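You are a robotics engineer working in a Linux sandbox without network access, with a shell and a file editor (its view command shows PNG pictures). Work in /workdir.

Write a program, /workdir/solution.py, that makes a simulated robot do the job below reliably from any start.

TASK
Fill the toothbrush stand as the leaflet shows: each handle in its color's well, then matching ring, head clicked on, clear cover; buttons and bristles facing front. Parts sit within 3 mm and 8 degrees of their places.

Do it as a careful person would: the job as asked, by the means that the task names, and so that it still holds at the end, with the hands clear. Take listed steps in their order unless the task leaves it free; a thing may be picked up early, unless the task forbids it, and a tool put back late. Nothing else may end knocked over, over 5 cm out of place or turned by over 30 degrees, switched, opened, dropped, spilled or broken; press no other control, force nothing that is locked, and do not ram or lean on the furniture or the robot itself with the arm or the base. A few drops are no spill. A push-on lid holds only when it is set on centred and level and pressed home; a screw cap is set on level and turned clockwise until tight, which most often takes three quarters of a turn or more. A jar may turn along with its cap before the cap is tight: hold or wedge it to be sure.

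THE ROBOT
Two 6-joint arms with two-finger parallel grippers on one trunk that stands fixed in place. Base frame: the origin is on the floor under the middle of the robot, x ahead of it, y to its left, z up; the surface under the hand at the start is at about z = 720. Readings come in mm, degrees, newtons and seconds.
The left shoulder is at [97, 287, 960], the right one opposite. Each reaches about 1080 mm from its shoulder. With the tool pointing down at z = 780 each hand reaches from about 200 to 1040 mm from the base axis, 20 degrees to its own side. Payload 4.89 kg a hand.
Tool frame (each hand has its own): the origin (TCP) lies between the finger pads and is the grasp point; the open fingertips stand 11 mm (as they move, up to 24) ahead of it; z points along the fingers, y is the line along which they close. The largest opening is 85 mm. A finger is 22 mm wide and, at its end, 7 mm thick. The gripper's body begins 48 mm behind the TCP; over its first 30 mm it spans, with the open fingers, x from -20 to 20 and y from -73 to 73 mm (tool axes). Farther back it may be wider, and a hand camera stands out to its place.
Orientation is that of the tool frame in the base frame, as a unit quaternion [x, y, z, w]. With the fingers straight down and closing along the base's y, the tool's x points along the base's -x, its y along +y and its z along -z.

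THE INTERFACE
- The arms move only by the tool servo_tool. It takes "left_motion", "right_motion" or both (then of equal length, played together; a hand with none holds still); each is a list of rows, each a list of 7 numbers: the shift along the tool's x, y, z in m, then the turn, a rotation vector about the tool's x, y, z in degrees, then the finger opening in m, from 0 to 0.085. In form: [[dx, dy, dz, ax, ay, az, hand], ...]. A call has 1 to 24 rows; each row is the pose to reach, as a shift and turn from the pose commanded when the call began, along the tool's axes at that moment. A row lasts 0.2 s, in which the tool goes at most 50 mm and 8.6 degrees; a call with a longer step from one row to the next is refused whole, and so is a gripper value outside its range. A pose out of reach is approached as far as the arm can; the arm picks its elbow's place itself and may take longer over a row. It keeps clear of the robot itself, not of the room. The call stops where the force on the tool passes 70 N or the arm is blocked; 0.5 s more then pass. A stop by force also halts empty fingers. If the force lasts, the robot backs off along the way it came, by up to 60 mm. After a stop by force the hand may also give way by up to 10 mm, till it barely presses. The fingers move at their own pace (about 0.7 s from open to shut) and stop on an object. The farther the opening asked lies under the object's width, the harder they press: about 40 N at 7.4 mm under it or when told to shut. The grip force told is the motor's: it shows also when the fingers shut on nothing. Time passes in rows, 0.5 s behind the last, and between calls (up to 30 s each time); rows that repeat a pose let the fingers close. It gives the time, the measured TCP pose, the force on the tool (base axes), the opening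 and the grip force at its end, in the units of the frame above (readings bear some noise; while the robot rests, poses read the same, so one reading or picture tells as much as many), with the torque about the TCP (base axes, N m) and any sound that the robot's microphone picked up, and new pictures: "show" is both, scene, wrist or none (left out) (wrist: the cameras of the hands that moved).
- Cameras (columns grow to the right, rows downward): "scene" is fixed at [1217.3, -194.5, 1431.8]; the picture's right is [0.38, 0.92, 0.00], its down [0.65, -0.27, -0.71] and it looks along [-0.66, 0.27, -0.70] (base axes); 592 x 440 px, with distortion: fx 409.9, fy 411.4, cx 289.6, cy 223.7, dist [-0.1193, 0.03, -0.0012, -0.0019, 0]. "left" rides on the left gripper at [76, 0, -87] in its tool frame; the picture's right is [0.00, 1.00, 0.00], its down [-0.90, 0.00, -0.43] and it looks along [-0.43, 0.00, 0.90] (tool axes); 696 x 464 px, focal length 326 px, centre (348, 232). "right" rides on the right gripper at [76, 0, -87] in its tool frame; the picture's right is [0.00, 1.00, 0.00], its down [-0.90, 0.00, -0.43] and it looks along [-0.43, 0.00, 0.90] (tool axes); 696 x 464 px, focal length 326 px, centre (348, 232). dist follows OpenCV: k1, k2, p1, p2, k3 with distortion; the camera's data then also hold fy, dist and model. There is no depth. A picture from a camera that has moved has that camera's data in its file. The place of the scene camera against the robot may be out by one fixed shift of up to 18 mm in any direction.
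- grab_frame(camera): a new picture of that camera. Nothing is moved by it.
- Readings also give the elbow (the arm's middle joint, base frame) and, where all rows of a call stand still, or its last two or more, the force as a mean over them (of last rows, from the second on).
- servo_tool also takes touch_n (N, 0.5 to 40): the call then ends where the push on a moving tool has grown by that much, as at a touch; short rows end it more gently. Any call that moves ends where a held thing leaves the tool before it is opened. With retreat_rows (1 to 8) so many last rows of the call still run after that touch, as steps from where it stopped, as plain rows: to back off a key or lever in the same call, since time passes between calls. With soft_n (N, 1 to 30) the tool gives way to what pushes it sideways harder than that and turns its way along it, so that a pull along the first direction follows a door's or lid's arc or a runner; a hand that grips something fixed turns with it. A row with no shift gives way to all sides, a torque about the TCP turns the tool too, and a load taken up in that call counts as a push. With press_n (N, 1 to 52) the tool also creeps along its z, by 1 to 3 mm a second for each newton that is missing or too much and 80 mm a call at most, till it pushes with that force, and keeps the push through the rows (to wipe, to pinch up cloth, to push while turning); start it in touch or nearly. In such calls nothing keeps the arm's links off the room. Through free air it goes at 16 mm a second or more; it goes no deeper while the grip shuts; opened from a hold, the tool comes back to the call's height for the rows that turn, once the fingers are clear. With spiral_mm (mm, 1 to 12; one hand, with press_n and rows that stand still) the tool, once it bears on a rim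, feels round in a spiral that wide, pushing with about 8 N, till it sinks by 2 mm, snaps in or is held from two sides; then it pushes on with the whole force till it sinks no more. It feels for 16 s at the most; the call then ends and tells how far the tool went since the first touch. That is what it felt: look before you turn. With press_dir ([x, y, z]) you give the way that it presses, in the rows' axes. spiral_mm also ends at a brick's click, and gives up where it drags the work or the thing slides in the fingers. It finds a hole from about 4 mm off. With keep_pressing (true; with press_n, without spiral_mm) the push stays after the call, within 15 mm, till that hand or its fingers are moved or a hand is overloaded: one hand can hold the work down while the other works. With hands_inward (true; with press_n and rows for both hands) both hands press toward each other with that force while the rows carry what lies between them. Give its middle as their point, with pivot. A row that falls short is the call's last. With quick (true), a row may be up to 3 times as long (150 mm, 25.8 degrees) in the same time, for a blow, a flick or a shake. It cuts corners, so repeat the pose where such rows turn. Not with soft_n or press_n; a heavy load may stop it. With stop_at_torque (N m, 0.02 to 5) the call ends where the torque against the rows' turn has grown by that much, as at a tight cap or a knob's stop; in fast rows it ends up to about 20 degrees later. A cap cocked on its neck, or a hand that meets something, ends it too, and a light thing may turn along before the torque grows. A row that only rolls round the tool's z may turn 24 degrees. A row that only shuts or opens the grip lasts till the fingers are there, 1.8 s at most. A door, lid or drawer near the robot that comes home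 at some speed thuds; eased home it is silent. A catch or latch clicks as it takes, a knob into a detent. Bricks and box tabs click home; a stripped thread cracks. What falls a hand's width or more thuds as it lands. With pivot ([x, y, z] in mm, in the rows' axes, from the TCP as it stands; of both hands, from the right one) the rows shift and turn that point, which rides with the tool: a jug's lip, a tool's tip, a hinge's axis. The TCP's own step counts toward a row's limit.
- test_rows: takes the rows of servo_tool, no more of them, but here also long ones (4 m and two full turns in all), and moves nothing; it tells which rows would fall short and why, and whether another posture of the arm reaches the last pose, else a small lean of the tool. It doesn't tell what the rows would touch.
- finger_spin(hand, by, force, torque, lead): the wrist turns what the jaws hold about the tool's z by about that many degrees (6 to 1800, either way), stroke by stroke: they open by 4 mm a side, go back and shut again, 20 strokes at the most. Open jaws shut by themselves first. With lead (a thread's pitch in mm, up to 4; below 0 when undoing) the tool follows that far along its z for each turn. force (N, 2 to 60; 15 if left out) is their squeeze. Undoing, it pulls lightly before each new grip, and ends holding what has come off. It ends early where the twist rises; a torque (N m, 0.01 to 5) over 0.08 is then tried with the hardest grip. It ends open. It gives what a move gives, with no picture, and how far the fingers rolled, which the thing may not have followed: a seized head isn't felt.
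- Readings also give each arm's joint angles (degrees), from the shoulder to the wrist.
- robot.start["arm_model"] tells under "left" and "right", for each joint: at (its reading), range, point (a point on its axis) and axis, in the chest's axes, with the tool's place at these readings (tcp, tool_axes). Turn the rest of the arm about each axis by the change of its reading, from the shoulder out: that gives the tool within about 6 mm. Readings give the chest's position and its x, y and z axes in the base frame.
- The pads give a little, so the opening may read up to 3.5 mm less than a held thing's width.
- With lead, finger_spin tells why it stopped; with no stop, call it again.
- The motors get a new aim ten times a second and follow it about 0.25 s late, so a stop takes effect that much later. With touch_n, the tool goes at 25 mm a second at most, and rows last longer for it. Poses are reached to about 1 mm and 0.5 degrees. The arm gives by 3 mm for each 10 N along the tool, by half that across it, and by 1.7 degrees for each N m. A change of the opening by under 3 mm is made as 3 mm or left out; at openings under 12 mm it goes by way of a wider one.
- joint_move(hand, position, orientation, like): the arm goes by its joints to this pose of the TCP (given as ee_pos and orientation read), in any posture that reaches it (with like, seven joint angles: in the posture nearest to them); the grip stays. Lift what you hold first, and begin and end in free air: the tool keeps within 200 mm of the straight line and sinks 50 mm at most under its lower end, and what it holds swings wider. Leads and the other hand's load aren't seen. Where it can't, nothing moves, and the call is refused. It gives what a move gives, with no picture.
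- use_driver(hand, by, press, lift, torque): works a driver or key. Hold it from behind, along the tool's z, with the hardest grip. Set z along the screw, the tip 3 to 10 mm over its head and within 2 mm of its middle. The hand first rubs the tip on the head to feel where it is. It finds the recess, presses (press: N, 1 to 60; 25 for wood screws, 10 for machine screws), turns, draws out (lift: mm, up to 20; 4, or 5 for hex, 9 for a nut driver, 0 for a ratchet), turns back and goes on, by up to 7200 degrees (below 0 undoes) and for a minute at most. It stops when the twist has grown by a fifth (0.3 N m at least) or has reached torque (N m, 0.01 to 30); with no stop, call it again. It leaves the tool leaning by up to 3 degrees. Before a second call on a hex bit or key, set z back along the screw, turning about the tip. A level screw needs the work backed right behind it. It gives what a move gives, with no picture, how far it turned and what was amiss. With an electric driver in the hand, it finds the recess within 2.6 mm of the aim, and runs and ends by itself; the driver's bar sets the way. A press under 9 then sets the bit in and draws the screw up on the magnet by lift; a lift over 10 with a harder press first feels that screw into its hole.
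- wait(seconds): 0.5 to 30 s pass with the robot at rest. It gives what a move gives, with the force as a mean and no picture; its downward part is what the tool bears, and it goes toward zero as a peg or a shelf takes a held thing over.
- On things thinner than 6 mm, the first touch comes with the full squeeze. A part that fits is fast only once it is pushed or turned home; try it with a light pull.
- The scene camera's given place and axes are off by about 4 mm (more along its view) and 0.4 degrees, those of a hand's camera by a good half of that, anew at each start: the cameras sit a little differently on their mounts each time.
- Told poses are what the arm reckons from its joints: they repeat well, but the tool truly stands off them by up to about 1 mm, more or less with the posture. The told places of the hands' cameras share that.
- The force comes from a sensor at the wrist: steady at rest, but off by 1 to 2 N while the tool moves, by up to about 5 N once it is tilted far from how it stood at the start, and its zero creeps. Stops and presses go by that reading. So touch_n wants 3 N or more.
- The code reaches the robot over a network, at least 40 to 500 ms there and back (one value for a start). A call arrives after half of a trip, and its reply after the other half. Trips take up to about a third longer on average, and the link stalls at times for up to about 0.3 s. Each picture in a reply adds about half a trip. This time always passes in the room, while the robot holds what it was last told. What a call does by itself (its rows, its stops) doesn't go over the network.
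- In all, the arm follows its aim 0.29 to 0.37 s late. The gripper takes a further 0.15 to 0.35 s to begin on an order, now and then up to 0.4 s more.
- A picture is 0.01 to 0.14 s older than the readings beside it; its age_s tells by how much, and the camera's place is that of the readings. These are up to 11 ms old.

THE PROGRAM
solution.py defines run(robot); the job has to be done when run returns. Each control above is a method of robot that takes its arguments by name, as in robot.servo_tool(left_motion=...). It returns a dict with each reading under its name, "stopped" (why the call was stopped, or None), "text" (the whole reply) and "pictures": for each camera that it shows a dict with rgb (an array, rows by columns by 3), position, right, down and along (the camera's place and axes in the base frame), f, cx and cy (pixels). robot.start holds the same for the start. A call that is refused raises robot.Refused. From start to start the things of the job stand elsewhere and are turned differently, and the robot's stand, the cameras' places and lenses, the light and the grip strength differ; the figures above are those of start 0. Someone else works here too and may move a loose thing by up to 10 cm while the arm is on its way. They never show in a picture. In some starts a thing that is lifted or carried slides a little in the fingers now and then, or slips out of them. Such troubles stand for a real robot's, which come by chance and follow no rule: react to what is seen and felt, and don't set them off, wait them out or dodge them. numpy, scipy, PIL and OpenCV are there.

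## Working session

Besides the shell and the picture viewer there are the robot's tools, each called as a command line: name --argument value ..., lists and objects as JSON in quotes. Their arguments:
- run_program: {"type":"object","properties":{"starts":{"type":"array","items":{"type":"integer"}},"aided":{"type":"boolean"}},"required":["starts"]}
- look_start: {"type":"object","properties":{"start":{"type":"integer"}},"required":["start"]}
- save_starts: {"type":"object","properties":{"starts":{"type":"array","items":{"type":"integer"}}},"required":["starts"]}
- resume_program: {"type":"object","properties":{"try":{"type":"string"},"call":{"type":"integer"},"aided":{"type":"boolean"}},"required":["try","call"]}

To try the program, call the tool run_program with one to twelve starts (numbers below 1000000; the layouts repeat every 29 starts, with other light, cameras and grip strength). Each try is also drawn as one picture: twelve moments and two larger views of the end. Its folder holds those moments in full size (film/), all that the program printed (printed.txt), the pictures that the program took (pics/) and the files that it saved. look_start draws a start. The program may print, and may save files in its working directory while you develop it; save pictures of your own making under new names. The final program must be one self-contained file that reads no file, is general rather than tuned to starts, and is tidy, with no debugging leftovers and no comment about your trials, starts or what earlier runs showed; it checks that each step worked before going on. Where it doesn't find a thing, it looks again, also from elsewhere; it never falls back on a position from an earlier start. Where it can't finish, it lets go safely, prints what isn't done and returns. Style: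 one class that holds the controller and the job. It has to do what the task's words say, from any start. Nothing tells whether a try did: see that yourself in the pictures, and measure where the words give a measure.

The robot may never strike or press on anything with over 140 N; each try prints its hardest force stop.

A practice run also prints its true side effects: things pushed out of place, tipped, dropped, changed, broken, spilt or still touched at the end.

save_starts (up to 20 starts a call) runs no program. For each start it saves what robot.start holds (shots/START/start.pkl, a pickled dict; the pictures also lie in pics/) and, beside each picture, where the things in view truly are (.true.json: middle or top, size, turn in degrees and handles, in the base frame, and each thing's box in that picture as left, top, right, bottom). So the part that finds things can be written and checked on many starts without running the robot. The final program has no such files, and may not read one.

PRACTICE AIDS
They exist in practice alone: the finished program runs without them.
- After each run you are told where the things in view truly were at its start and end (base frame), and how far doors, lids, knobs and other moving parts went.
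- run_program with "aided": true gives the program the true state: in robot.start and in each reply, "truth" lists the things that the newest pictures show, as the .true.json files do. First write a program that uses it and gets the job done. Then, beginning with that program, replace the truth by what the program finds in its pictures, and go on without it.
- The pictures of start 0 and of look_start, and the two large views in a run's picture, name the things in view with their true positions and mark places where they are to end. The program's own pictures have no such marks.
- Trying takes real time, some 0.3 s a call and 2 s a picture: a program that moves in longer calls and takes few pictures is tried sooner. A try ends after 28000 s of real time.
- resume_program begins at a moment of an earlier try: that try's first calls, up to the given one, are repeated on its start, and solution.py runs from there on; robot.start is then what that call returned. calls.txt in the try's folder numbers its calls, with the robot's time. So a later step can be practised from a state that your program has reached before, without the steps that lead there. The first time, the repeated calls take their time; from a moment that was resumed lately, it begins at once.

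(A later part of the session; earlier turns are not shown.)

```bash
cd /workdir && ls && wc -l src/*.py solution.py && cat src/00_head.py src/10_geom.py
```

```text
__pycache__
build.sh
crop.py
dev
lg.sh
mont.py
pics
runs
shots
solution.py
src
start0
tab.py
    87 src/00_head.py
   229 src/10_geom.py
   214 src/20_views.py
   148 src/30_parts.py
   145 src/35_fit.py
    65 src/40_grips.py
   568 src/50_class.py
  1582 solution.py
  3038 total
"""Fills the toothbrush stand: handles, name rings, brush heads and clear covers.

Lengths are in mm and angles in degrees. Every part is a body of revolution, given by the
middle of its foot, its axis (from foot to top) and, where it has one, its front.
"""
from itertools import product
from types import SimpleNamespace as Record

import cv2
import numpy as np
from scipy import ndimage
from scipy.spatial.transform import Rotation

UP = np.array([0.0, 0.0, 1.0])

# The robot: link lengths, and the least and greatest value of each joint that is used.
UPPER_ARM, FOREARM, WRIST_OFFSET, WRIST_LINK, TOOL_LENGTH = 425.0, 392.2, 133.7, 100.0, 242.0
INWARD = {"right": 1.0, "left": -1.0}
JOINT_LOW = np.array([-110.0, -60.0, 14.0, -60.0, 18.0, -168.0])
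JOINT_HIGH = np.array([110.0, 105.0, 156.0, 88.0, 162.0, 168.0])
CAMERA_PLACE = np.array([76.0, 0.0, -87.0])
MOUNTING_SLACK = (6, 6, 6, 1.5, 1.5, 1.5)

# The stand and its board. Heights count from the stand's top, places from its middle.
ROUGH_TABLE = 720.0
MAT, TABLE, WELL_FLOOR = -34.0, -46.0, -28.0
COLOURS = ("pink", "blue", "yellow", "green")
WELL_X = dict(zip(COLOURS, (-93.0, -31.0, 31.0, 93.0)))
BAND_RADIUS = 22.3
BOARD_MIDDLE, BOARD_HALF = np.array([0.0, -65.0]), np.array([320.0, 135.0])
CUPS = [(x, 5.0) for x in (-275.0, -200.0, 200.0, 275.0)]
PEGS = [(x, -80.0) for x in (-240.0, -170.0, 170.0, 240.0)]
PINS = [(x, -100.0) for x in (-90.0, -30.0, 30.0, 90.0)]
LEAFLET_WIDTH, LEAFLET_LENGTH, LEAFLET_LEAN = 420.0, 305.0, 30.0

# The parts as stacks of cylinders: from and to which height, and the radius.
SHAPES = {"handle": [(0, 115, 13.5), (115, 123, 5.5), (123, 141, 2.0)],
          "ring": [(0, 8, 10.25)],
          "head": [(0, 26, 6.85), (26, 50, 4.5), (50, 72, 7.5)],
          "cover": [(0, 86, 13.25)]}
# The length and radius of what shows each part's look, and the step of the search for it.
BODIES = {"handle": (115.0, 13.5), "ring": (8.0, 10.25), "head": (72.0, 5.5), "cover": (86.0, 13.25)}
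VOXEL = 6.0
LEAST_MATCH = {"handle": 0.2, "ring": 0.2, "head": 0.2, "cover": 0.2}

# The outlines: convex pieces as circles (height, radius, shift toward the front), and a head's
# paddle and bristles as ovals (back, front, half width, lower end, upper end).
PROFILES = {"handle": [[(0, 13.5, 0), (115, 13.5, 0)]],
            "ring": [[(0, 10.25, 0), (6.3, 10.25, 0), (8, 9.3, 0)]],
            "head": [[(0, 6.7, 0), (13, 6.85, 0), (25.5, 5.0, 0)], [(25.5, 5.0, 0), (49, 3.0, -3.3)]],
            "cover": [[(1, 13.25, 0), (82, 13.25, 0), (85, 12.4, 0)]]}
BRUSH = [(-6.7, -2.7, 5.6, 46.5, 72.0), (-2.7, 7.7, 4.5, 50.0, 69.5)]
PANEL_EDGE, MEAN_BORE = 31.0, 5.96

# The colours' directions in the plane of log(red/green) and log(yellow/blue).
HUES = {"pink": -5.0, "blue": -127.0, "yellow": 88.0, "green": 174.0}
PLAIN_TONES = ((90, 90, 90), (255, 255, 255))

# Pictures of the whole table: where the camera is, what it looks at and which way it faces.
SURVEY = [((-380, -20, 420), (-230, -20), 0), ((-190, -360, 420), (-170, -150), 90),
          ((190, -360, 420), (170, -150), 90), ((360, -60, 420), (230, -20), 180),
          ((170, 200, 420), (170, 60), -90), ((0, -30, 420), (0, 20), 0),
          ((-190, 230, 420), (-170, 60), -90)]
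TRAVEL_GAP = 22.0

# How each kind of part is handled, in the order of the leaflet.
#   seat: height of its foot over the well's floor      entry: height over the seat where it meets its place
#   drop: height over the seat from which it may slide home by itself
#   width, squeeze: its width and the opening asked     lift: height of the way to and from it
#   spots, depths, shifts: where along it the pads grip, how far they reach past it and sit aside
#   eye: height looked at    sights: angles from the front and from the vertical of its close pictures
NAMED = ("handle", "ring")
KINDS = {
    "handle": Record(seat=0.0, entry=28.0, drop=2.5, width=27.0, squeeze=15.0, lift=75.0,
                     spots=(101, 85), depths=(14, 7), shifts=(0,), fronted=True,
                     eye=80.0, sights=((-35, 48), (35, 48))),
    "ring": Record(seat=115.0, entry=26.0, drop=10.0, width=20.5, squeeze=15.0, lift=55.0,
                   spots=(4,), depths=(2.5, 0), shifts=(0, -6, 6), fronted=False,
                   eye=4.0, sights=((-45, 22), (45, 52))),
    "head": Record(seat=123.0, entry=18.0, drop=15.0, width=13.7, squeeze=0.0, lift=85.0,
                   spots=(12, 16), depths=(6, 2), shifts=(0, -6, 6), fronted=True,
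                   eye=50.0, sights=((-40, 22), (40, 35))),
    "cover": Record(seat=115.0, entry=80.0, drop=2.5, width=26.5, squeeze=23.5, lift=60.0,
                    spots=(66, 50, 35), depths=(15, 7), shifts=(0,), fronted=False,
                    eye=43.0, sights=((-45, 40), (45, 40)))}
WRONG_TURN_COST, CHANGE_OF_HAND_COST = 300.0, 30.0
CLOSE_ENOUGH, TRUE_ENOUGH = 2.5, 4.5

# ---------------------------------------------------------------- geometry

def unit(v):
    v = np.asarray(v, float)
    return v / np.maximum(np.linalg.norm(v, axis=-1, keepdims=True), 1e-9)


def dot(a, b):
    return np.sum(a * b, axis=-1)


def level(heading):
    """The horizontal unit vector with this heading."""
    a = np.radians(heading)
    return np.stack([np.cos(a), np.sin(a), np.zeros_like(a)], -1)


def heading_of(v):
    return np.degrees(np.arctan2(v[..., 1], v[..., 0]))


def wrap(angle):
    return (angle + 180.0) % 360.0 - 180.0


def angle_between(a, b):
    return np.degrees(np.arccos(np.clip(dot(unit(a), unit(b)), -1, 1)))


def turn(vector):
    """The rotation matrix of a rotation vector."""
    return Rotation.from_rotvec(vector, degrees=True).as_matrix()


def turn_between(start, end):
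    """The rotation vector from one orientation to another, in the axes of the first."""
    return Rotation.from_matrix(start.T @ end).as_rotvec(degrees=True)


def frame_of(axis, front=None):
    """Axes whose z is this axis and whose x lies toward front."""
    if front is None:
        front = np.array([1.0, 0.0, 0.0]) if abs(axis[2]) > 0.7 else UP
    side = unit(np.cross(axis, front))
    return np.stack([np.cross(side, axis), side, axis], -1)


def pointing(heading, tilt=0.0):
    """The tool pointing down, leant toward a heading, with its camera on the trailing side."""
    ahead, t = level(heading), np.radians(tilt)
    return frame_of(np.sin(t) * ahead - np.cos(t) * UP, -np.cos(t) * ahead - np.sin(t) * UP)


def carried(part, position, axes):
    """The part, given in a frame with this position and these axes, as seen from outside it."""
    return Record(kind=part.kind, colour=part.colour, foot=position + axes @ part.foot,
                  axes=axes @ part.axes)


def tilt_of(part):
    return angle_between(part.axes[:, 2], UP)


def rod(start, axis, length, radius):
    return Record(middle=start + axis * length / 2, axes=frame_of(axis),
                  half=np.array([radius, radius, length / 2]), round=True)


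def box(middle, axes, half):
    return Record(middle=np.asarray(middle, float), axes=axes, half=np.asarray(half, float),
                  round=False)


def distance_to(solid, points):
    local = np.abs((points - solid.middle) @ solid.axes)
    if solid.round:
        local = np.stack([np.hypot(local[..., 0], local[..., 1]), local[..., 2]], -1)
    over = local - solid.half[-local.shape[-1]:]
    return np.linalg.norm(np.maximum(over, 0), axis=-1) + np.minimum(over.max(-1), 0)


def least_gap(centres, radii, solids, enough):
    """For each set of balls, how far it stays from the solids, up to what is enough."""
    gaps = np.full(len(centres), float(enough))
    low = (centres - radii[:, None]).min(1) - enough
    high = (centres + radii[:, None]).max(1) + enough
    for solid in solids:
        extent = np.abs(solid.axes) @ solid.half
        near = ((low < solid.middle + extent) & (high > solid.middle - extent)).all(1)
        if near.any():
            gaps[near] = np.minimum(gaps[near], (distance_to(solid, centres[near]) - radii).min(1))
    return gaps


# ---------------------------------------------------------------- the robot's shape

def arm_chain(base, inward, joints):
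    """Elbow, the three wrist points and the tool's pose for rows of joint values.

    The values: the arm's heading, shoulder, elbow, the wrist's rise, its swing and its roll.
    """
    _, shoulder, bend, rise, swing, roll = np.radians(joints).T[..., None]
    ahead, left = level(joints[:, 0]), level(joints[:, 0] + 90)
    elbow = base + UPPER_ARM * (np.sin(shoulder) * ahead + np.cos(shoulder) * UP)
    first = elbow + FOREARM * (np.sin(shoulder + bend) * ahead + np.cos(shoulder + bend) * UP)
    second = first + inward * WRIST_OFFSET * left
    link = np.cos(rise) * ahead + np.sin(rise) * UP
    third = second + WRIST_LINK * link
    z = np.cos(swing) * left + np.sin(swing) * np.cross(left, link)
    x = -np.cos(roll) * link + np.sin(roll) * np.cross(z, link)
    return Record(elbow=elbow, first=first, second=second, third=third, left=left, link=link,
                  position=third + TOOL_LENGTH * z, axes=np.stack([x, np.cross(z, x), z], -1))


def arm_joints(base, inward, positions, axes):
    """Joint values for rows of tool poses; NaN where a pose is out of reach."""
    x, z = axes[..., 0], axes[..., 2]
    third = positions - TOOL_LENGTH * z - base
    with np.errstate(invalid="ignore"):
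        out = np.hypot(third[:, 0], third[:, 1])
        heading = heading_of(third) - inward * np.degrees(np.arcsin(WRIST_OFFSET / out))
        ahead, left = level(heading), level(heading + 90)
        link = unit(np.cross(z, left))
        first = third - WRIST_LINK * link
        far, high = dot(first, ahead), first[:, 2]
        bend = np.arccos((far ** 2 + high ** 2 - UPPER_ARM ** 2 - FOREARM ** 2)
                         / (2 * UPPER_ARM * FOREARM))
    shoulder = np.arctan2(far, high) - np.arctan2(FOREARM * np.sin(bend),
                                                  UPPER_ARM + FOREARM * np.cos(bend))
    rise = np.arctan2(link[:, 2], dot(link, ahead))
    swing = np.arccos(np.clip(dot(z, left), -1, 1))
    roll = np.arctan2(dot(x, np.cross(z, link)), -dot(x, link))
    return np.column_stack([heading, np.degrees([shoulder, bend, rise, swing, roll]).T])


def fingertip(opening):
    """How far the fingertips stand ahead of the TCP."""
    return np.sqrt(57.1 ** 2 - (opening / 2 - 4.9) ** 2) - 32.0


def hand_balls(opening, held=None):
    """The hand and what it holds as balls in the tool frame: x, y, z, radius, safety margin."""
    tip, pad = fingertip(opening), opening / 2
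    swing = np.radians(41.2) - np.arcsin((pad - 4.9) / 57.1)
    knuckle = (30.6 + 31.5 * np.cos(swing) + 3.8 * np.sin(swing),
               -83.5 + 31.5 * np.sin(swing) - 3.8 * np.cos(swing))
    links = [((pad + 1, tip - 1), (pad + 6, tip - 1), 2, (-10, -3.5, 3.5, 10), 1, 0.5),
             ((pad + 3.5, tip - 3.5), (pad + 3.5, tip - 34), 6, (-7.5, 0, 7.5), 3.5, 0.5),
             ((pad + 7, tip - 9), (pad + 7, tip - 36), 4, (-3, 3), 4.5, 0.5),
             ((pad + 9, tip - 44), (pad + 16, tip - 49), 2, (-7, 7), 7, 1.5),
             ((pad + 24.5, tip - 50), knuckle, 6, (-10.5, 0, 10.5), 6.5, 1.5),
             ((pad + 7.8, tip - 52), (12.7, -77), 3, (-13, 13), 6, 1.5),
             ((8, -65), (28, -80), 3, (0,), 14, 1.5),
             ((45, -80), (45, -80), 1, (0,), 13, 3),
             ((24, -112), (24, -112), 1, (-12, 12), 13, 4)]
    balls = [(x, side * y, z, radius, margin)
             for start, end, count, across, radius, margin in links
             for y, z in np.linspace(start, end, count) for x in across for side in (-1, 1)]
    balls += [(0, 0, z, 41, 4) for z in (-135, -170, -205)]
    balls += [(82, 0, -104, 23, 4), (50, 0, -116, 12, 4), (24, 0, -112, 14, 4),
              (-42, 0, -100, 25, 4)]
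    for low, high, radius in SHAPES[held.kind] if held else ():
        balls += [(*held.foot + along * held.axes[:, 2], radius, 1)
                  for along in np.linspace(low + min(radius, 4), high - 4, int(high - low) // 9 + 1)]
    return np.array(balls, float)


def arm_balls(chain, inward):
    """Centres and radii (with their margin) of balls along the forearm and the wrist."""
    z, inner = chain.axes[..., 2], inward * chain.left
    centres = [chain.elbow + t * (chain.first - chain.elbow) for t in np.linspace(0, 0.85, 7)]
    centres += [chain.first + s * inner for s in (-25, 25, 75)]
    centres += [chain.second + s * chain.link for s in (-25, 15, 55)]
    centres += [chain.third + s * z for s in (-25, 10)]
    return np.stack(centres, 1), np.array([75, 66, 60, 58, 58, 58, 58] + [57] * 8, float)


def in_range(joints):
    return ((joints > JOINT_LOW) & (joints < JOINT_HIGH)).all(-1)


def clearance(hand, joints, balls, solids, enough):
    """For rows of joint values, the gap that hand and arm keep; minus infinity out of range."""
    gaps = np.full(len(joints), -np.inf)
    usable = in_range(joints)
    if usable.any():
        chain = arm_chain(hand.base, hand.inward, joints[usable])
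        centres = chain.position[:, None] + balls[:, :3] @ chain.axes.transpose(0, 2, 1)
        arm, thickness = arm_balls(chain, hand.inward)
        camera = chain.position + chain.axes @ (82, 0, -104)
        own = np.linalg.norm(arm[:, :10] - camera[:, None], axis=-1) - thickness[:10] - 30
        gaps[usable] = np.minimum.reduce([
            least_gap(centres, balls[:, 3] + balls[:, 4], solids, enough),
            least_gap(arm, thickness, solids, enough), np.where(own.min(1) > 0, enough, -1)])
    return gaps


def joint_path(hand, corners):
    """Joint values along straight legs, so close that the tool goes half a row between them."""
    path = [corners[0][None]]
    for start, end in zip(corners, corners[1:]):
        chain = arm_chain(hand.base, hand.inward, np.linspace(start, end, 13))
        shift = np.linalg.norm(np.diff(chain.position, axis=0), axis=1).max()
        spin = max(np.linalg.norm(turn_between(a, b)) for a, b in zip(chain.axes, chain.axes[1:]))
        count = int(12 * max(shift / 18, spin / 3.5)) + 1
        path.append(np.linspace(start, end, count + 1)[1:])
    return np.vstack(path)


# ---------------------------------------------------------------- the things' shapes

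def solids_of(part):
    axis = part.axes[:, 2]
    return [rod(part.foot + low * axis, axis, high - low, radius)
            for low, high, radius in SHAPES[part.kind]]


def board_solids(stand):
    """The table, the board, the stand, and the board's cups, pegs and pins."""
    def place(x, y, z):
        return stand.origin + stand.axes @ (x, y, z)

    return ([box(place(0, 0, TABLE - 50), stand.axes, (900, 900, 50)),
             box(place(*BOARD_MIDDLE, MAT - 20), stand.axes, (*BOARD_HALF, 20)),
             box(place(0, 0, -30), stand.axes, (134, 34, 30))]
            + [rod(place(x, y, MAT - 10), UP, 26, 19.5) for x, y in CUPS]
            + [rod(place(x, y, MAT), UP, 12, 10.5) for x, y in PEGS]
            + [rod(place(x, y, MAT), UP, 18, 2) for x, y in PINS])
```

```bash
cd /workdir && cat src/50_class.py
```

```text
# ---------------------------------------------------------------- the controller and the job

class StandFiller:
    """Finds the stand and the parts with the cameras and puts the parts together."""

    def __init__(self, robot):
        self.robot = robot
        self.state = dict(robot.start)
        self.hands = [
            Record(name=name, inward=INWARD[name], opening=85.0, error=np.zeros(6),
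                   base=np.add(self.state["chest position"], model["point"][0]),
                   tones=PLAIN_TONES, stand=None)
            for name, model in self.state["arm_model"].items()]
        self.hand = self.hands[0]
        self.held = None
        self.stand = None
        self.leaflet = None
        self.loose = []
        self.stacks = {colour: [] for colour in COLOURS}
        self.clicked = set()
        self.surveys = 0

    # ------------------------------------------------------------ moving

    def reading(self, name, hand=None):
        return np.array(self.state[f"{(hand or self.hand).name}_{name}"], float)

    def pose(self, hand=None):
        return (self.reading("ee_pos", hand),
                Rotation.from_quat(self.reading("orientation", hand)).as_matrix())

    def joints(self, hand):
        position, axes = self.pose(hand)
        return arm_joints(hand.base, hand.inward, position[None], axes[None])[0]

    def play(self, rows, **options):
        """Plays rows of shifts and turns; False if a touch or a block stopped them."""
        rows = [[*np.divide(row[:3], 1000), *row[3:], self.hand.opening / 1000] for row in rows]
        reply = self.robot.servo_tool(**{f"{self.hand.name}_motion": np.array(rows).tolist()}, **options)
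        self.state.update({"heard": None, **reply})
        return not reply["stopped"]

    def follow(self, positions, axes, **options):
        """Takes the tool through these poses; False if it was stopped on the way."""
        poses = list(zip(positions, axes))
        while poses:
            here, frame = self.pose()
            rows = []
            for position, orientation in poses[:24]:
                spin = turn_between(frame, orientation)
                if rows and np.linalg.norm(spin) > 120:
                    break
                rows.append([*(position - here) @ frame, *spin])
            del poses[:len(rows)]
            if not self.play(rows, **options):
                return False
        return True

    def move(self, position, axes=None, step=25.0, **options):
        """A straight move of the tool."""
        here, frame = self.pose()
        spin = np.zeros(3) if axes is None else turn_between(frame, axes)
        count = int(max(np.linalg.norm(position - here) / step, np.linalg.norm(spin) / 6)) + 1
        shares = np.minimum(np.arange(1, count + 2) / count, 1)[:, None]
        return self.follow(here + shares * (position - here), frame @ turn(shares * spin), **options)

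    def rise(self, height, **options):
        return self.move(self.pose()[0] + height * UP, **options)

    def settle(self, position, axes, within=0.35):
        """Moves to a pose in free air and corrects what the arm misses it by."""
        for _ in range(4):
            here, frame = self.pose()
            if (np.linalg.norm(here - position) < within
                    and np.linalg.norm(turn_between(frame, axes)) < 0.8 * within):
                break
            if not self.move(position, axes):
                return False
        return np.linalg.norm(self.pose()[0] - position) < 2 + within

    def set_fingers(self, opening):
        """Opens or shuts the fingers and tells their width."""
        self.hand.opening = float(opening)
        self.play([[0.0] * 6] * 2)
        return float(self.reading("grip_width"))

    # ------------------------------------------------------------ keeping clear

    def furniture(self):
        """The robot's trunk, the table and the board."""
        solids = [box((10, 0, 750), np.eye(3), (140, 565, 50))]
        solids += [rod(hand.base - 160 * UP, UP, 230, 80) for hand in self.hands]
        return solids + (board_solids(self.stand) if self.stand else [])

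    def parts(self, but=None):
        """The parts that are known and not in the hand."""
        return [part for part in sum(self.stacks.values(), self.loose) if part is not but]

    def things(self, but=None):
        """The board with what stands on and round it, as solids."""
        solids = board_solids(self.stand) + ([self.leaflet] if self.leaflet else [])
        return solids + [solid for part in self.parts(but) for solid in solids_of(part)]

    def obstacles(self):
        """All that the working hand has to keep clear of, the other arm included."""
        other = self.hands[self.hand is self.hands[0]]
        chain = arm_chain(other.base, other.inward, self.joints(other)[None])
        spine = [other.base, chain.elbow[0], chain.first[0], chain.second[0], chain.third[0],
                 chain.position[0]]
        solids = [rod(a - 60 * unit(b - a), unit(b - a), np.linalg.norm(b - a) + 120, radius)
                  for a, b, radius in zip(spine, spine[1:], (210, 85, 70, 70, 110))]
        solids += self.furniture() + [solid for part in self.parts() for solid in solids_of(part)]
        if self.leaflet:
            return solids + [self.leaflet]
        if self.stand:
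            return solids + [box(self.on_stand(0, 370, 0), self.stand.axes, (900, 220, 225)),
                             box(self.on_stand(0, 0, 0), self.stand.axes, (900, 900, 110))]
        return solids + [box((700, 0, ROUGH_TABLE), np.eye(3), (900, 1500, 275))]

    def route(self, goal):
        """Joint values that lead to the goal clear of everything, lifting the arm as needed."""
        start, solids = self.joints(self.hand), self.obstacles()
        balls = hand_balls(self.hand.opening, self.held)
        raising = np.array([0.0, -1, 0, 0, 0, 0])
        best, least = None, 0.0
        for first, last in sorted(product((0, 4, 9, 15, 24, 36), repeat=2), key=sum):
            path = joint_path(self.hand, [start, start + first * raising, goal + last * raising, goal])
            gaps = clearance(self.hand, path, balls, solids, TRAVEL_GAP)
            steps = np.arange(len(path))
            wanted = np.minimum(gaps[0] + 1.5 * steps, gaps[-1] + 1.5 * steps[::-1])
            spare = (gaps / np.clip(wanted, 0.1, TRAVEL_GAP))[1:].min()
            if spare > least:
                best, least = path, spare
            if spare > 0.95:
                break
        return best

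    def travel(self, position, axes, within=1.5):
        """Takes the tool to a pose by a clear way; False if there is none."""
        hand = self.hand
        goal = arm_joints(hand.base, hand.inward, position[None], axes[None])[0]
        path = self.route(goal) if in_range(goal) else None
        if path is None:
            return False
        chain = arm_chain(hand.base, hand.inward, np.vstack([path[2::2], goal, goal]))
        return self.follow(chain.position, chain.axes) and self.settle(position, axes, within)

    def park(self):
        """Lifts the working hand and swings it aside from the stand."""
        hand = self.hand
        toward = heading_of(self.stand.origin - hand.base) if self.stand else hand.inward * 35
        heading = np.clip(toward - hand.inward * 65, -70, 70)
        return self.travel(hand.base + 480 * level(heading) + 200 * UP, pointing(heading), 8)

    def work_with(self, hand):
        if hand is not self.hand:
            self.park()
            self.hand, self.stand = hand, hand.stand or self.stand

    # ------------------------------------------------------------ looking

    def on_stand(self, x, y, z):
        return self.stand.origin + self.stand.axes @ (x, y, z)

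    def look(self):
        """A new picture of the working hand's camera, with the fingers masked out."""
        hand = self.hand
        view = view_of(self.robot.grab_frame(camera=hand.name)["pictures"][hand.name], hand.tones)
        remount(view, hand.error)
        view.tool = self.pose()
        hide_hand(view, self.reading("grip_width"))
        return view

    def look_from(self, eye, target, heading=None, subject=None):
        """A picture of the target from as near to the eye point as the arm gets, or None."""
        hand, wanted = self.hand, unit(eye - target)
        sides = [wanted] + [unit(level(around) * np.tan(np.radians(lean)) + UP)
                            for lean in range(5, 70, 10) for around in range(0, 360, 15)]
        side, scale, roll = np.array(list(product(range(len(sides)), (1, 1.25, 1.6), range(0, 360, 20)))).T
        rays = target + np.array(sides)[:, None] * np.arange(30, 200, 12.0)[:, None]
        screens = [solid for other in self.beside(subject) for solid in solids_of(other)] if subject else []
        screened = least_gap(rays, np.zeros(rays.shape[1]), screens, 18)[side.astype(int)] < 18
        sides = np.array(sides)[side.astype(int)]
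        axes = frame_of(-sides, -level(roll)) @ turn((0, 14, 0))
        positions = target + sides * np.linalg.norm(eye - target) * scale[:, None] - axes @ CAMERA_PLACE
        joints = arm_joints(hand.base, hand.inward, positions, axes)
        costs = angle_between(sides, wanted) + 50 * (scale - 1) + 45 * screened + (
            0.04 * abs(joints - self.joints(hand)).sum(1) if heading is None else 0.2 * abs(wrap(roll - heading)))
        usable = np.flatnonzero(in_range(joints) & (axes[:, 2, 2] < -0.6))
        balls, solids = hand_balls(hand.opening, self.held), self.obstacles()
        for batch in np.array_split(usable[np.argsort(costs[usable])], len(usable) // 100 + 1)[:20]:
            for index in batch[clearance(hand, joints[batch], balls, solids, 15) >= 15][:1]:
                if self.travel(positions[index], axes[index], 8):
                    return self.look()
        return None

    def find_stand(self):
        """Finds the stand roughly: in the first pictures, else in new ones from elsewhere."""
        views = [view_of(picture) for picture in self.state["pictures"].values()]
        stand = spot_stand(views, 0.13)
        for self.hand in self.hands:
            self.move(self.pose()[0] * (1, 1, 0) + (ROUGH_TABLE + 380) * UP)
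        for swing, hand in product((0, 35, -35), self.hands):
            if stand is None:
                self.work_with(hand)
                heading = hand.inward * (15 + swing)
                target = hand.base + 650 * level(heading) - 200 * UP
                view = self.look_from(target - 200 * level(heading) + 480 * UP, target, heading)
                stand = view and spot_stand([view], 0.09)
        self.stand = stand
        return stand is not None

    def over_stand(self, height):
        """Joint values that point the tool at the stand from this far, as upright as may be; or None."""
        hand = self.hand
        axes = np.array([pointing(heading_of(self.stand.origin - hand.base), tilt) for tilt in range(0, 50, 5)])
        joints = arm_joints(hand.base, hand.inward, self.stand.origin - height * axes[..., 2], axes)
        return next(iter(joints[in_range(joints) & (joints[:, 2] > 25)]), None)

    def feel_stand(self):
        """The height of the stand's top where the fingertips touch it, or None."""
        joints = self.over_stand(150)
        chain = arm_chain(self.hand.base, self.hand.inward, joints[None])
        start, axes = chain.position[0], chain.axes[0]
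        self.set_fingers(14)
        if not self.travel(start, axes):
            return None
        corners = np.array(list(product((-11, 11), (-14, 14), [fingertip(14)]))) @ axes.T
        touching = self.stand.origin - corners[np.argmin(corners[:, 2])] * UP - corners.mean(0) * (1, 1, 0)
        felt = self.move(touching + 15 * UP, touch_n=8) and not self.move(touching - 8 * UP, step=2, touch_n=4)
        position, axes = self.pose()
        self.move(start)
        self.set_fingers(85)
        return position[2] + corners[:, 2].min() if felt else None

    def calibrate(self):
        """Fits the working hand's camera, and the stand as that hand has it, to pictures between
        which only the wrist rolls, and to a touch."""
        hand, views = self.hand, []
        for height, rolls in ((270, (-120, 0, 120)), (150, (120, 0, -120))):
            joints = self.over_stand(height)
            for roll in rolls if joints is not None else ():
                chain = arm_chain(hand.base, hand.inward, np.r_[joints[:5], roll][None])
                if self.travel(chain.position[0], chain.axes[0], 8):
                    views.append(self.look())
        stand = spot_stand(views, 0.06)
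        if not stand or len(views) < 4:
            return
        hand.tones = tones_of(views, stand)
        for view in views:
            balance(view, hand.tones)
        stand = fit_stand(views, stand, (20, 20, 20, 10), MOUNTING_SLACK)
        if stand:
            self.stand = stand
            height = self.feel_stand()
            if height:
                stand.origin[2] = height
                stand = fit_stand(views, stand, (5, 5, 0, 2), MOUNTING_SLACK) or stand
            self.stand, hand.stand, hand.error = stand, stand, stand.error

    def track_stand(self, views):
        """If the stand has been shifted, shifts what is known of it and of the parts in it."""
        old, slack = self.hand.stand, (10, 10, 0, 3)
        new = fit_stand(views, old, slack)
        if not new:
            new = spot_stand(views, 0.06)
            new = new and fit_stand(views, Record(origin=np.r_[new.origin[:2], old.origin[2]], axes=new.axes), slack)
        if new and max(np.linalg.norm(new.origin - old.origin), 2 * angle_between(new.axes[0], old.axes[0])) > 2.5:
            axes = new.axes @ old.axes.T
            shift = new.origin - axes @ old.origin
            for stand in [hand.stand for hand in self.hands if hand.stand]:
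                stand.origin, stand.axes = shift + axes @ stand.origin, axes @ stand.axes
            for stack in self.stacks.values():
                stack[:] = [carried(part, shift, axes) for part in stack]

    def survey(self):
        """Looks at the whole table, from other sides each time, and finds the parts not yet seated."""
        swing = (0, 70, -70, 180)[self.surveys % 4]
        self.surveys += 1
        self.set_fingers(85)
        views = []
        for eye, aim, heading in SURVEY:
            target = self.on_stand(*aim, MAT)
            views.append(self.look_from(target + turn(swing * UP) @ (self.on_stand(*eye) - target), target,
                                        heading_of(self.stand.axes[:, 0]) + heading + swing))
        views = [view for view in views if view]
        if views:
            self.track_stand(views)
            self.leaflet = find_leaflet(views, self.stand) or self.leaflet
            wanted = [(kind, colour if kind in NAMED else None)
                      for kind in ("handle", "cover", "head", "ring") for colour in COLOURS
                      if all(part.kind != kind for part in self.stacks[colour])]
            self.loose = []
            self.loose = find_parts(views, self.stand, wanted, self.things())

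    def close_views(self, part):
        """Two near pictures of a part."""
        kind = KINDS[part.kind]
        target = part.foot + kind.eye * part.axes[:, 2]
        facing = self.hand.base - target
        if 10 < tilt_of(part) < 170:
            facing = part.axes[:, 2] * np.copysign(1, part.axes[2, 2])
        elif kind.fronted:
            facing = part.axes[:, 0] if part.kind == "handle" else -self.stand.axes[:, 1]
        distance = 165 + BODIES[part.kind][0] / 3
        views = [self.look_from(target + distance * unit(
            level(heading_of(facing) + around) * np.tan(np.radians(lean)) + UP), target, subject=part)
            for around, lean in kind.sights]
        return [view for view in views if view]

    def well_at(self, part):
        """The colour of the well in or over which the part is, or None."""
        return next((colour for colour, x in WELL_X.items()
                     if np.linalg.norm((self.on_stand(x, 0, 0) - part.foot)[:2]) < 10), None)

    def beside(self, part):
        """The known parts other than this one and those that it sits on."""
        well = self.well_at(part)
        return [other for other in self.parts(but=part) if not well or self.well_at(other) != well]

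    def measure(self, part):
        """Goes near a part and notes its exact pose; False if it isn't about there."""
        views, seated, rough = self.close_views(part), bool(self.well_at(part)), part
        if views and not seated:
            spots = part.foot + part.axes[:, 2] * BODIES[part.kind][0] / 2 + [
                (x, y, 0) for x, y in product((-14, -7, 0, 7, 14), repeat=2)]
            rough = best_body(views, self.stand, part.kind, part.colour, spots, self.things(but=part))
            if rough and rough.axes[:, 2] @ part.axes[:, 2] < -0.5:
                rough = end_for_end(rough)
        if not views or not rough:
            return False
        found, share = measured(views, rough, seated, self.beside(part), board_solids(self.stand))
        if share < (0.2 if seated else 0.35):
            return False
        part.foot, part.axes = found.foot, found.axes
        return True

    # ------------------------------------------------------------ taking and setting down

    def seat_for(self, kind, well):
        """Where a part of this kind belongs: in the well, or on the handle that stands in it."""
        stack, seat = self.stacks[well], KINDS[kind].seat
        foot = self.on_stand(WELL_X[well], 0, WELL_FLOOR + seat)
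        if stack:
            foot[:2] = (stack[0].foot + seat * stack[0].axes[:, 2])[:2]
        return Record(kind=kind, colour=well if kind in NAMED else None, well=well, cost=0.0, foot=foot,
                      axes=self.stand.axes @ turn(-90 * UP), entry=KINDS[kind].entry, drop=KINDS[kind].drop)

    def rests_for(self, part):
        """Free places on the mat where the part can be stood up, or a ring be set on its edge,
        to be taken again with another grip."""
        places = grid_of(self.stand, np.arange(-270, 271, 15.0), np.arange(-170, -69, 10.0), MAT).reshape(-1, 3)
        room = least_gap(places[:, None] + 10 * UP, np.zeros(1), self.things(but=part)[2:], 55)
        merit, rests = room - 0.04 * np.linalg.norm(places - (part.foot + self.stand.origin) / 2, axis=1), []
        for _ in range(3):
            place = places[np.argmax(merit)]
            merit[np.linalg.norm(places - place, axis=1) < 100] = -np.inf
            poses = [(place, np.eye(3), 0.0)]
            if part.kind == "ring" and tilt_of(part) > 100:
                poses = [(place + 10.25 * UP - 4 * level(heading), frame_of(level(heading)), 0.0)
                         for heading in range(0, 360, 45)]
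            rests += [Record(kind=part.kind, colour=part.colour, well=None, cost=cost, foot=foot, axes=axes,
                             entry=5.0, drop=3.5) for foot, axes, cost in poses]
        return rests

    def plan(self, part, goals):
        """The best grip of either hand that brings the part to one of the goals, or None."""
        fixed, loose = self.furniture(), [self.leaflet] if self.leaflet else []
        for other in self.parts(but=part):
            under = goals[0].well and self.well_at(other) == goals[0].well
            (fixed if under else loose).extend(solids_of(other))
        best, worst = None, 2 * WRONG_TURN_COST
        for hand in sorted(self.hands, key=lambda hand: hand is not self.hand):
            extra = CHANGE_OF_HAND_COST * (hand is not self.hand)
            for goal in goals if hand.stand else ():
                plan = best_plan(hand, part, goal, fixed, loose, worst - extra)
                if plan:
                    best, worst = plan, plan.cost + extra
        return best

    def holds(self, kind):
        kind = KINDS[kind]
        return (kind.width + kind.squeeze) / 2 < self.reading("grip_width") < kind.width + 3

    def hold_as(self, part):
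        position, axes = self.pose()
        self.held = carried(part, -position @ axes, axes.T)

    def take(self, part, plan):
        """Grips the part and lifts it; False if it isn't where it was or isn't gripped."""
        kind = KINDS[part.kind]
        self.set_fingers(spread_for(part.kind))
        if not self.travel(part.foot + part.axes @ plan.position + kind.lift * UP, part.axes @ plan.axes):
            return False
        seen, share = fit_part([self.look()], part, (0.5, 0.05, 0.02, 0.1), self.beside(part),
                               board_solids(self.stand))
        if share < (0.1 if self.well_at(part) else 0.3) or np.linalg.norm(seen.foot - part.foot) > 3:
            return False
        position, axes = seen.foot + seen.axes @ plan.position, seen.axes @ plan.axes
        clear = self.move(position + 5 * UP, axes, touch_n=7) and self.settle(position + 5 * UP, axes)
        if clear and not self.move(position, axes, touch_n=5):
            self.rise(1.5)
        if clear:
            self.set_fingers(kind.squeeze)
        if not (clear and self.holds(part.kind)):
            self.set_fingers(spread_for(part.kind))
            self.rise(kind.lift)
            return False
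        self.hold_as(seen)
        self.held.foot[1] = 0.0
        self.held.axes = frame_of(unit(self.held.axes[:, 2] * (1, 0, 1)), self.held.axes[:, 0])
        self.loose = [other for other in self.loose if other is not part]
        self.rise(20, step=10)
        self.rise(max(kind.lift, bool(self.well_at(part)) * (kind.entry + 25)) - 20)
        return True

    def tool_for(self, goal):
        """The tool's pose that has the held part at the goal."""
        axes = goal.axes @ self.held.axes.T
        return goal.foot - axes @ self.held.foot, axes

    def push(self):
        return self.reading("contact_force")[2]

    def aim(self, goal):
        """From one picture over the goal: how the part sits in the fingers, and where its seat is."""
        view, held = self.look(), carried(self.held, *self.pose())
        if held.kind in ("handle", "cover"):
            held, share = fit_part([view], held, (0.4, 0.6, 0.3, 0.1), [], [])
            if share > 0.3:
                self.hold_as(held)
        stack = self.stacks.get(goal.well)
        if stack:
            handle, share = fit_part([view], stack[0], (0.5, 0.05, 0.02, 0.1), self.parts(but=stack[0]) + [held],
                                     board_solids(self.stand))
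            if share > 0.3:
                stack[0] = handle
                goal.foot = self.seat_for(goal.kind, goal.well).foot
        elif goal.well:
            stand = fit_stand([view], self.stand, (1, 1, 0, 0.1))
            if stand:
                goal.foot = stand.origin + stand.axes @ (WELL_X[goal.well], 0, WELL_FLOOR)

    def lower(self, goal):
        """Lowers the held part till it touches, and tells how high over the goal it is then."""
        position, axes = self.tool_for(goal)
        self.move(position + (goal.entry + 6) * UP, axes, touch_n=7)
        if not self.state["stopped"] and self.settle(position + (goal.entry + 6) * UP, axes):
            self.move(position - 2 * UP, axes, step=5, touch_n=9 if goal.kind == "handle" else 5)
        return self.pose()[0][2] - position[2]

    def nudge(self, height):
        self.play([[*(height * UP) @ self.pose()[1], 0, 0, 0]] * 2)

    def click(self, goal):
        """Presses the held head down its shaft till it snaps, and eases off."""
        snapped = False
        for _ in range(16):
            self.nudge(-3 if self.push() < 40 else -1.5)
            snapped = "snap" in str(self.state["heard"])
            if snapped or self.push() > 55 or self.pose()[0][2] < self.tool_for(goal)[0][2] - 5:
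                break
        for _ in range(8):
            if self.push() > 5:
                self.nudge(self.push() / 3)
        return snapped

    def put(self, goal, press=False):
        """Carries the held part to the goal and leaves it there; False if it doesn't get there."""
        position, axes = self.tool_for(goal)
        if not self.travel(position + (goal.entry + 25) * UP, axes):
            return False
        for _ in range(3):
            if not self.holds(goal.kind):
                break
            self.aim(goal)
            height = self.lower(goal)
            if height < goal.drop and self.holds(goal.kind):
                if press and self.click(goal):
                    self.clicked.add(goal.well)
                self.let_go(goal)
                return True
            self.rise(goal.entry + 25 - height)
        return False

    def let_go(self, goal):
        """Opens the fingers and lifts them clear; the part is then a loose one at the goal."""
        self.set_fingers(KINDS[goal.kind].width + 7)
        self.held = None
        self.loose.append(carried(goal, np.zeros(3), np.eye(3)))
        self.rise(max(goal.entry + 25, KINDS[goal.kind].lift))

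    def carry(self, part, plan):
        """Takes the part to the plan's goal, or back where it was if it won't go there."""
        goal = plan.goal
        goal.axes = goal.axes @ plan.spin
        back = Record(kind=part.kind, colour=part.colour, well=None, foot=part.foot, axes=part.axes,
                      entry=KINDS[part.kind].lift - 25, drop=np.inf)
        if not self.take(part, plan) or self.put(goal, goal.kind == "head" and goal.well and plan.true):
            return
        if not (self.holds(part.kind) and self.put(back)) and self.holds(part.kind):
            self.move(self.pose()[0] * (1, 1, 0) + self.on_stand(0, 0, TABLE)[2] * UP, touch_n=5)
            self.let_go(carried(self.held, *self.pose()))
        self.held = None

    # ------------------------------------------------------------ the job

    def sits_right(self, part, seat):
        """Whether a measured part is on its seat, upright, and facing front if it has a front."""
        off = part.foot - seat.foot
        turned_by = angle_between(part.axes[:, 0], seat.axes[:, 0]) * KINDS[part.kind].fronted
        return (np.linalg.norm(off[:2]) < CLOSE_ENOUGH and abs(off[2]) < CLOSE_ENOUGH + 1
                and max(tilt_of(part), turned_by) < TRUE_ENOUGH)

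    def fill(self, kind, well):
        """Gets a part of this kind onto its seat at this well, and sees that it sits right."""
        part, shunned = None, []
        for _ in range(12):
            seat = self.seat_for(kind, well)
            if not any(part is other for other in self.loose):
                fitting = [other for other in self.loose if other.kind == kind and other.colour == seat.colour
                           and not any(other is bad for bad in shunned)]
                part = min(fitting, key=lambda other: np.linalg.norm(other.foot - seat.foot), default=None)
            if part is None or not self.measure(part):
                self.survey()
                self.loose += [carried(seat, np.zeros(3), np.eye(3))] * (part is None)
                continue
            if self.sits_right(part, seat) or well in self.clicked and kind == "head":
                self.loose = [other for other in self.loose if other is not part]
                self.stacks[well].append(part)
                return self.sits_right(part, seat)
            plan = self.plan(part, [seat]) or self.plan(part, self.rests_for(part))
            if plan is None:
                shunned.append(part)
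                part = None
            elif plan.hand is not self.hand:
                self.work_with(plan.hand)
            else:
                known = len(self.loose)
                self.carry(part, plan)
                if len(self.loose) < known:
                    self.survey()
                elif not any(part is other for other in self.loose):
                    part = self.loose[-1]
        return False

    def run(self):
        if self.find_stand():
            for hand in sorted(self.hands, key=lambda hand: -np.linalg.norm(self.on_stand(0, -100, 0) - hand.base)):
                self.work_with(hand)
                self.calibrate()
        ready = [hand for hand in self.hands if hand.stand]
        if not ready:
            print("Nothing is done: the stand was not found.")
            return
        self.work_with(self.hand if self.hand.stand else ready[0])
        self.survey()
        for count, kind in enumerate(KINDS):
            for well in COLOURS:
                if len(self.stacks[well]) != count or not self.fill(kind, well):
                    print(f"Not done: the {kind} at the {well} well.")
        self.park()


def run(robot):
    StandFiller(robot).run()
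```

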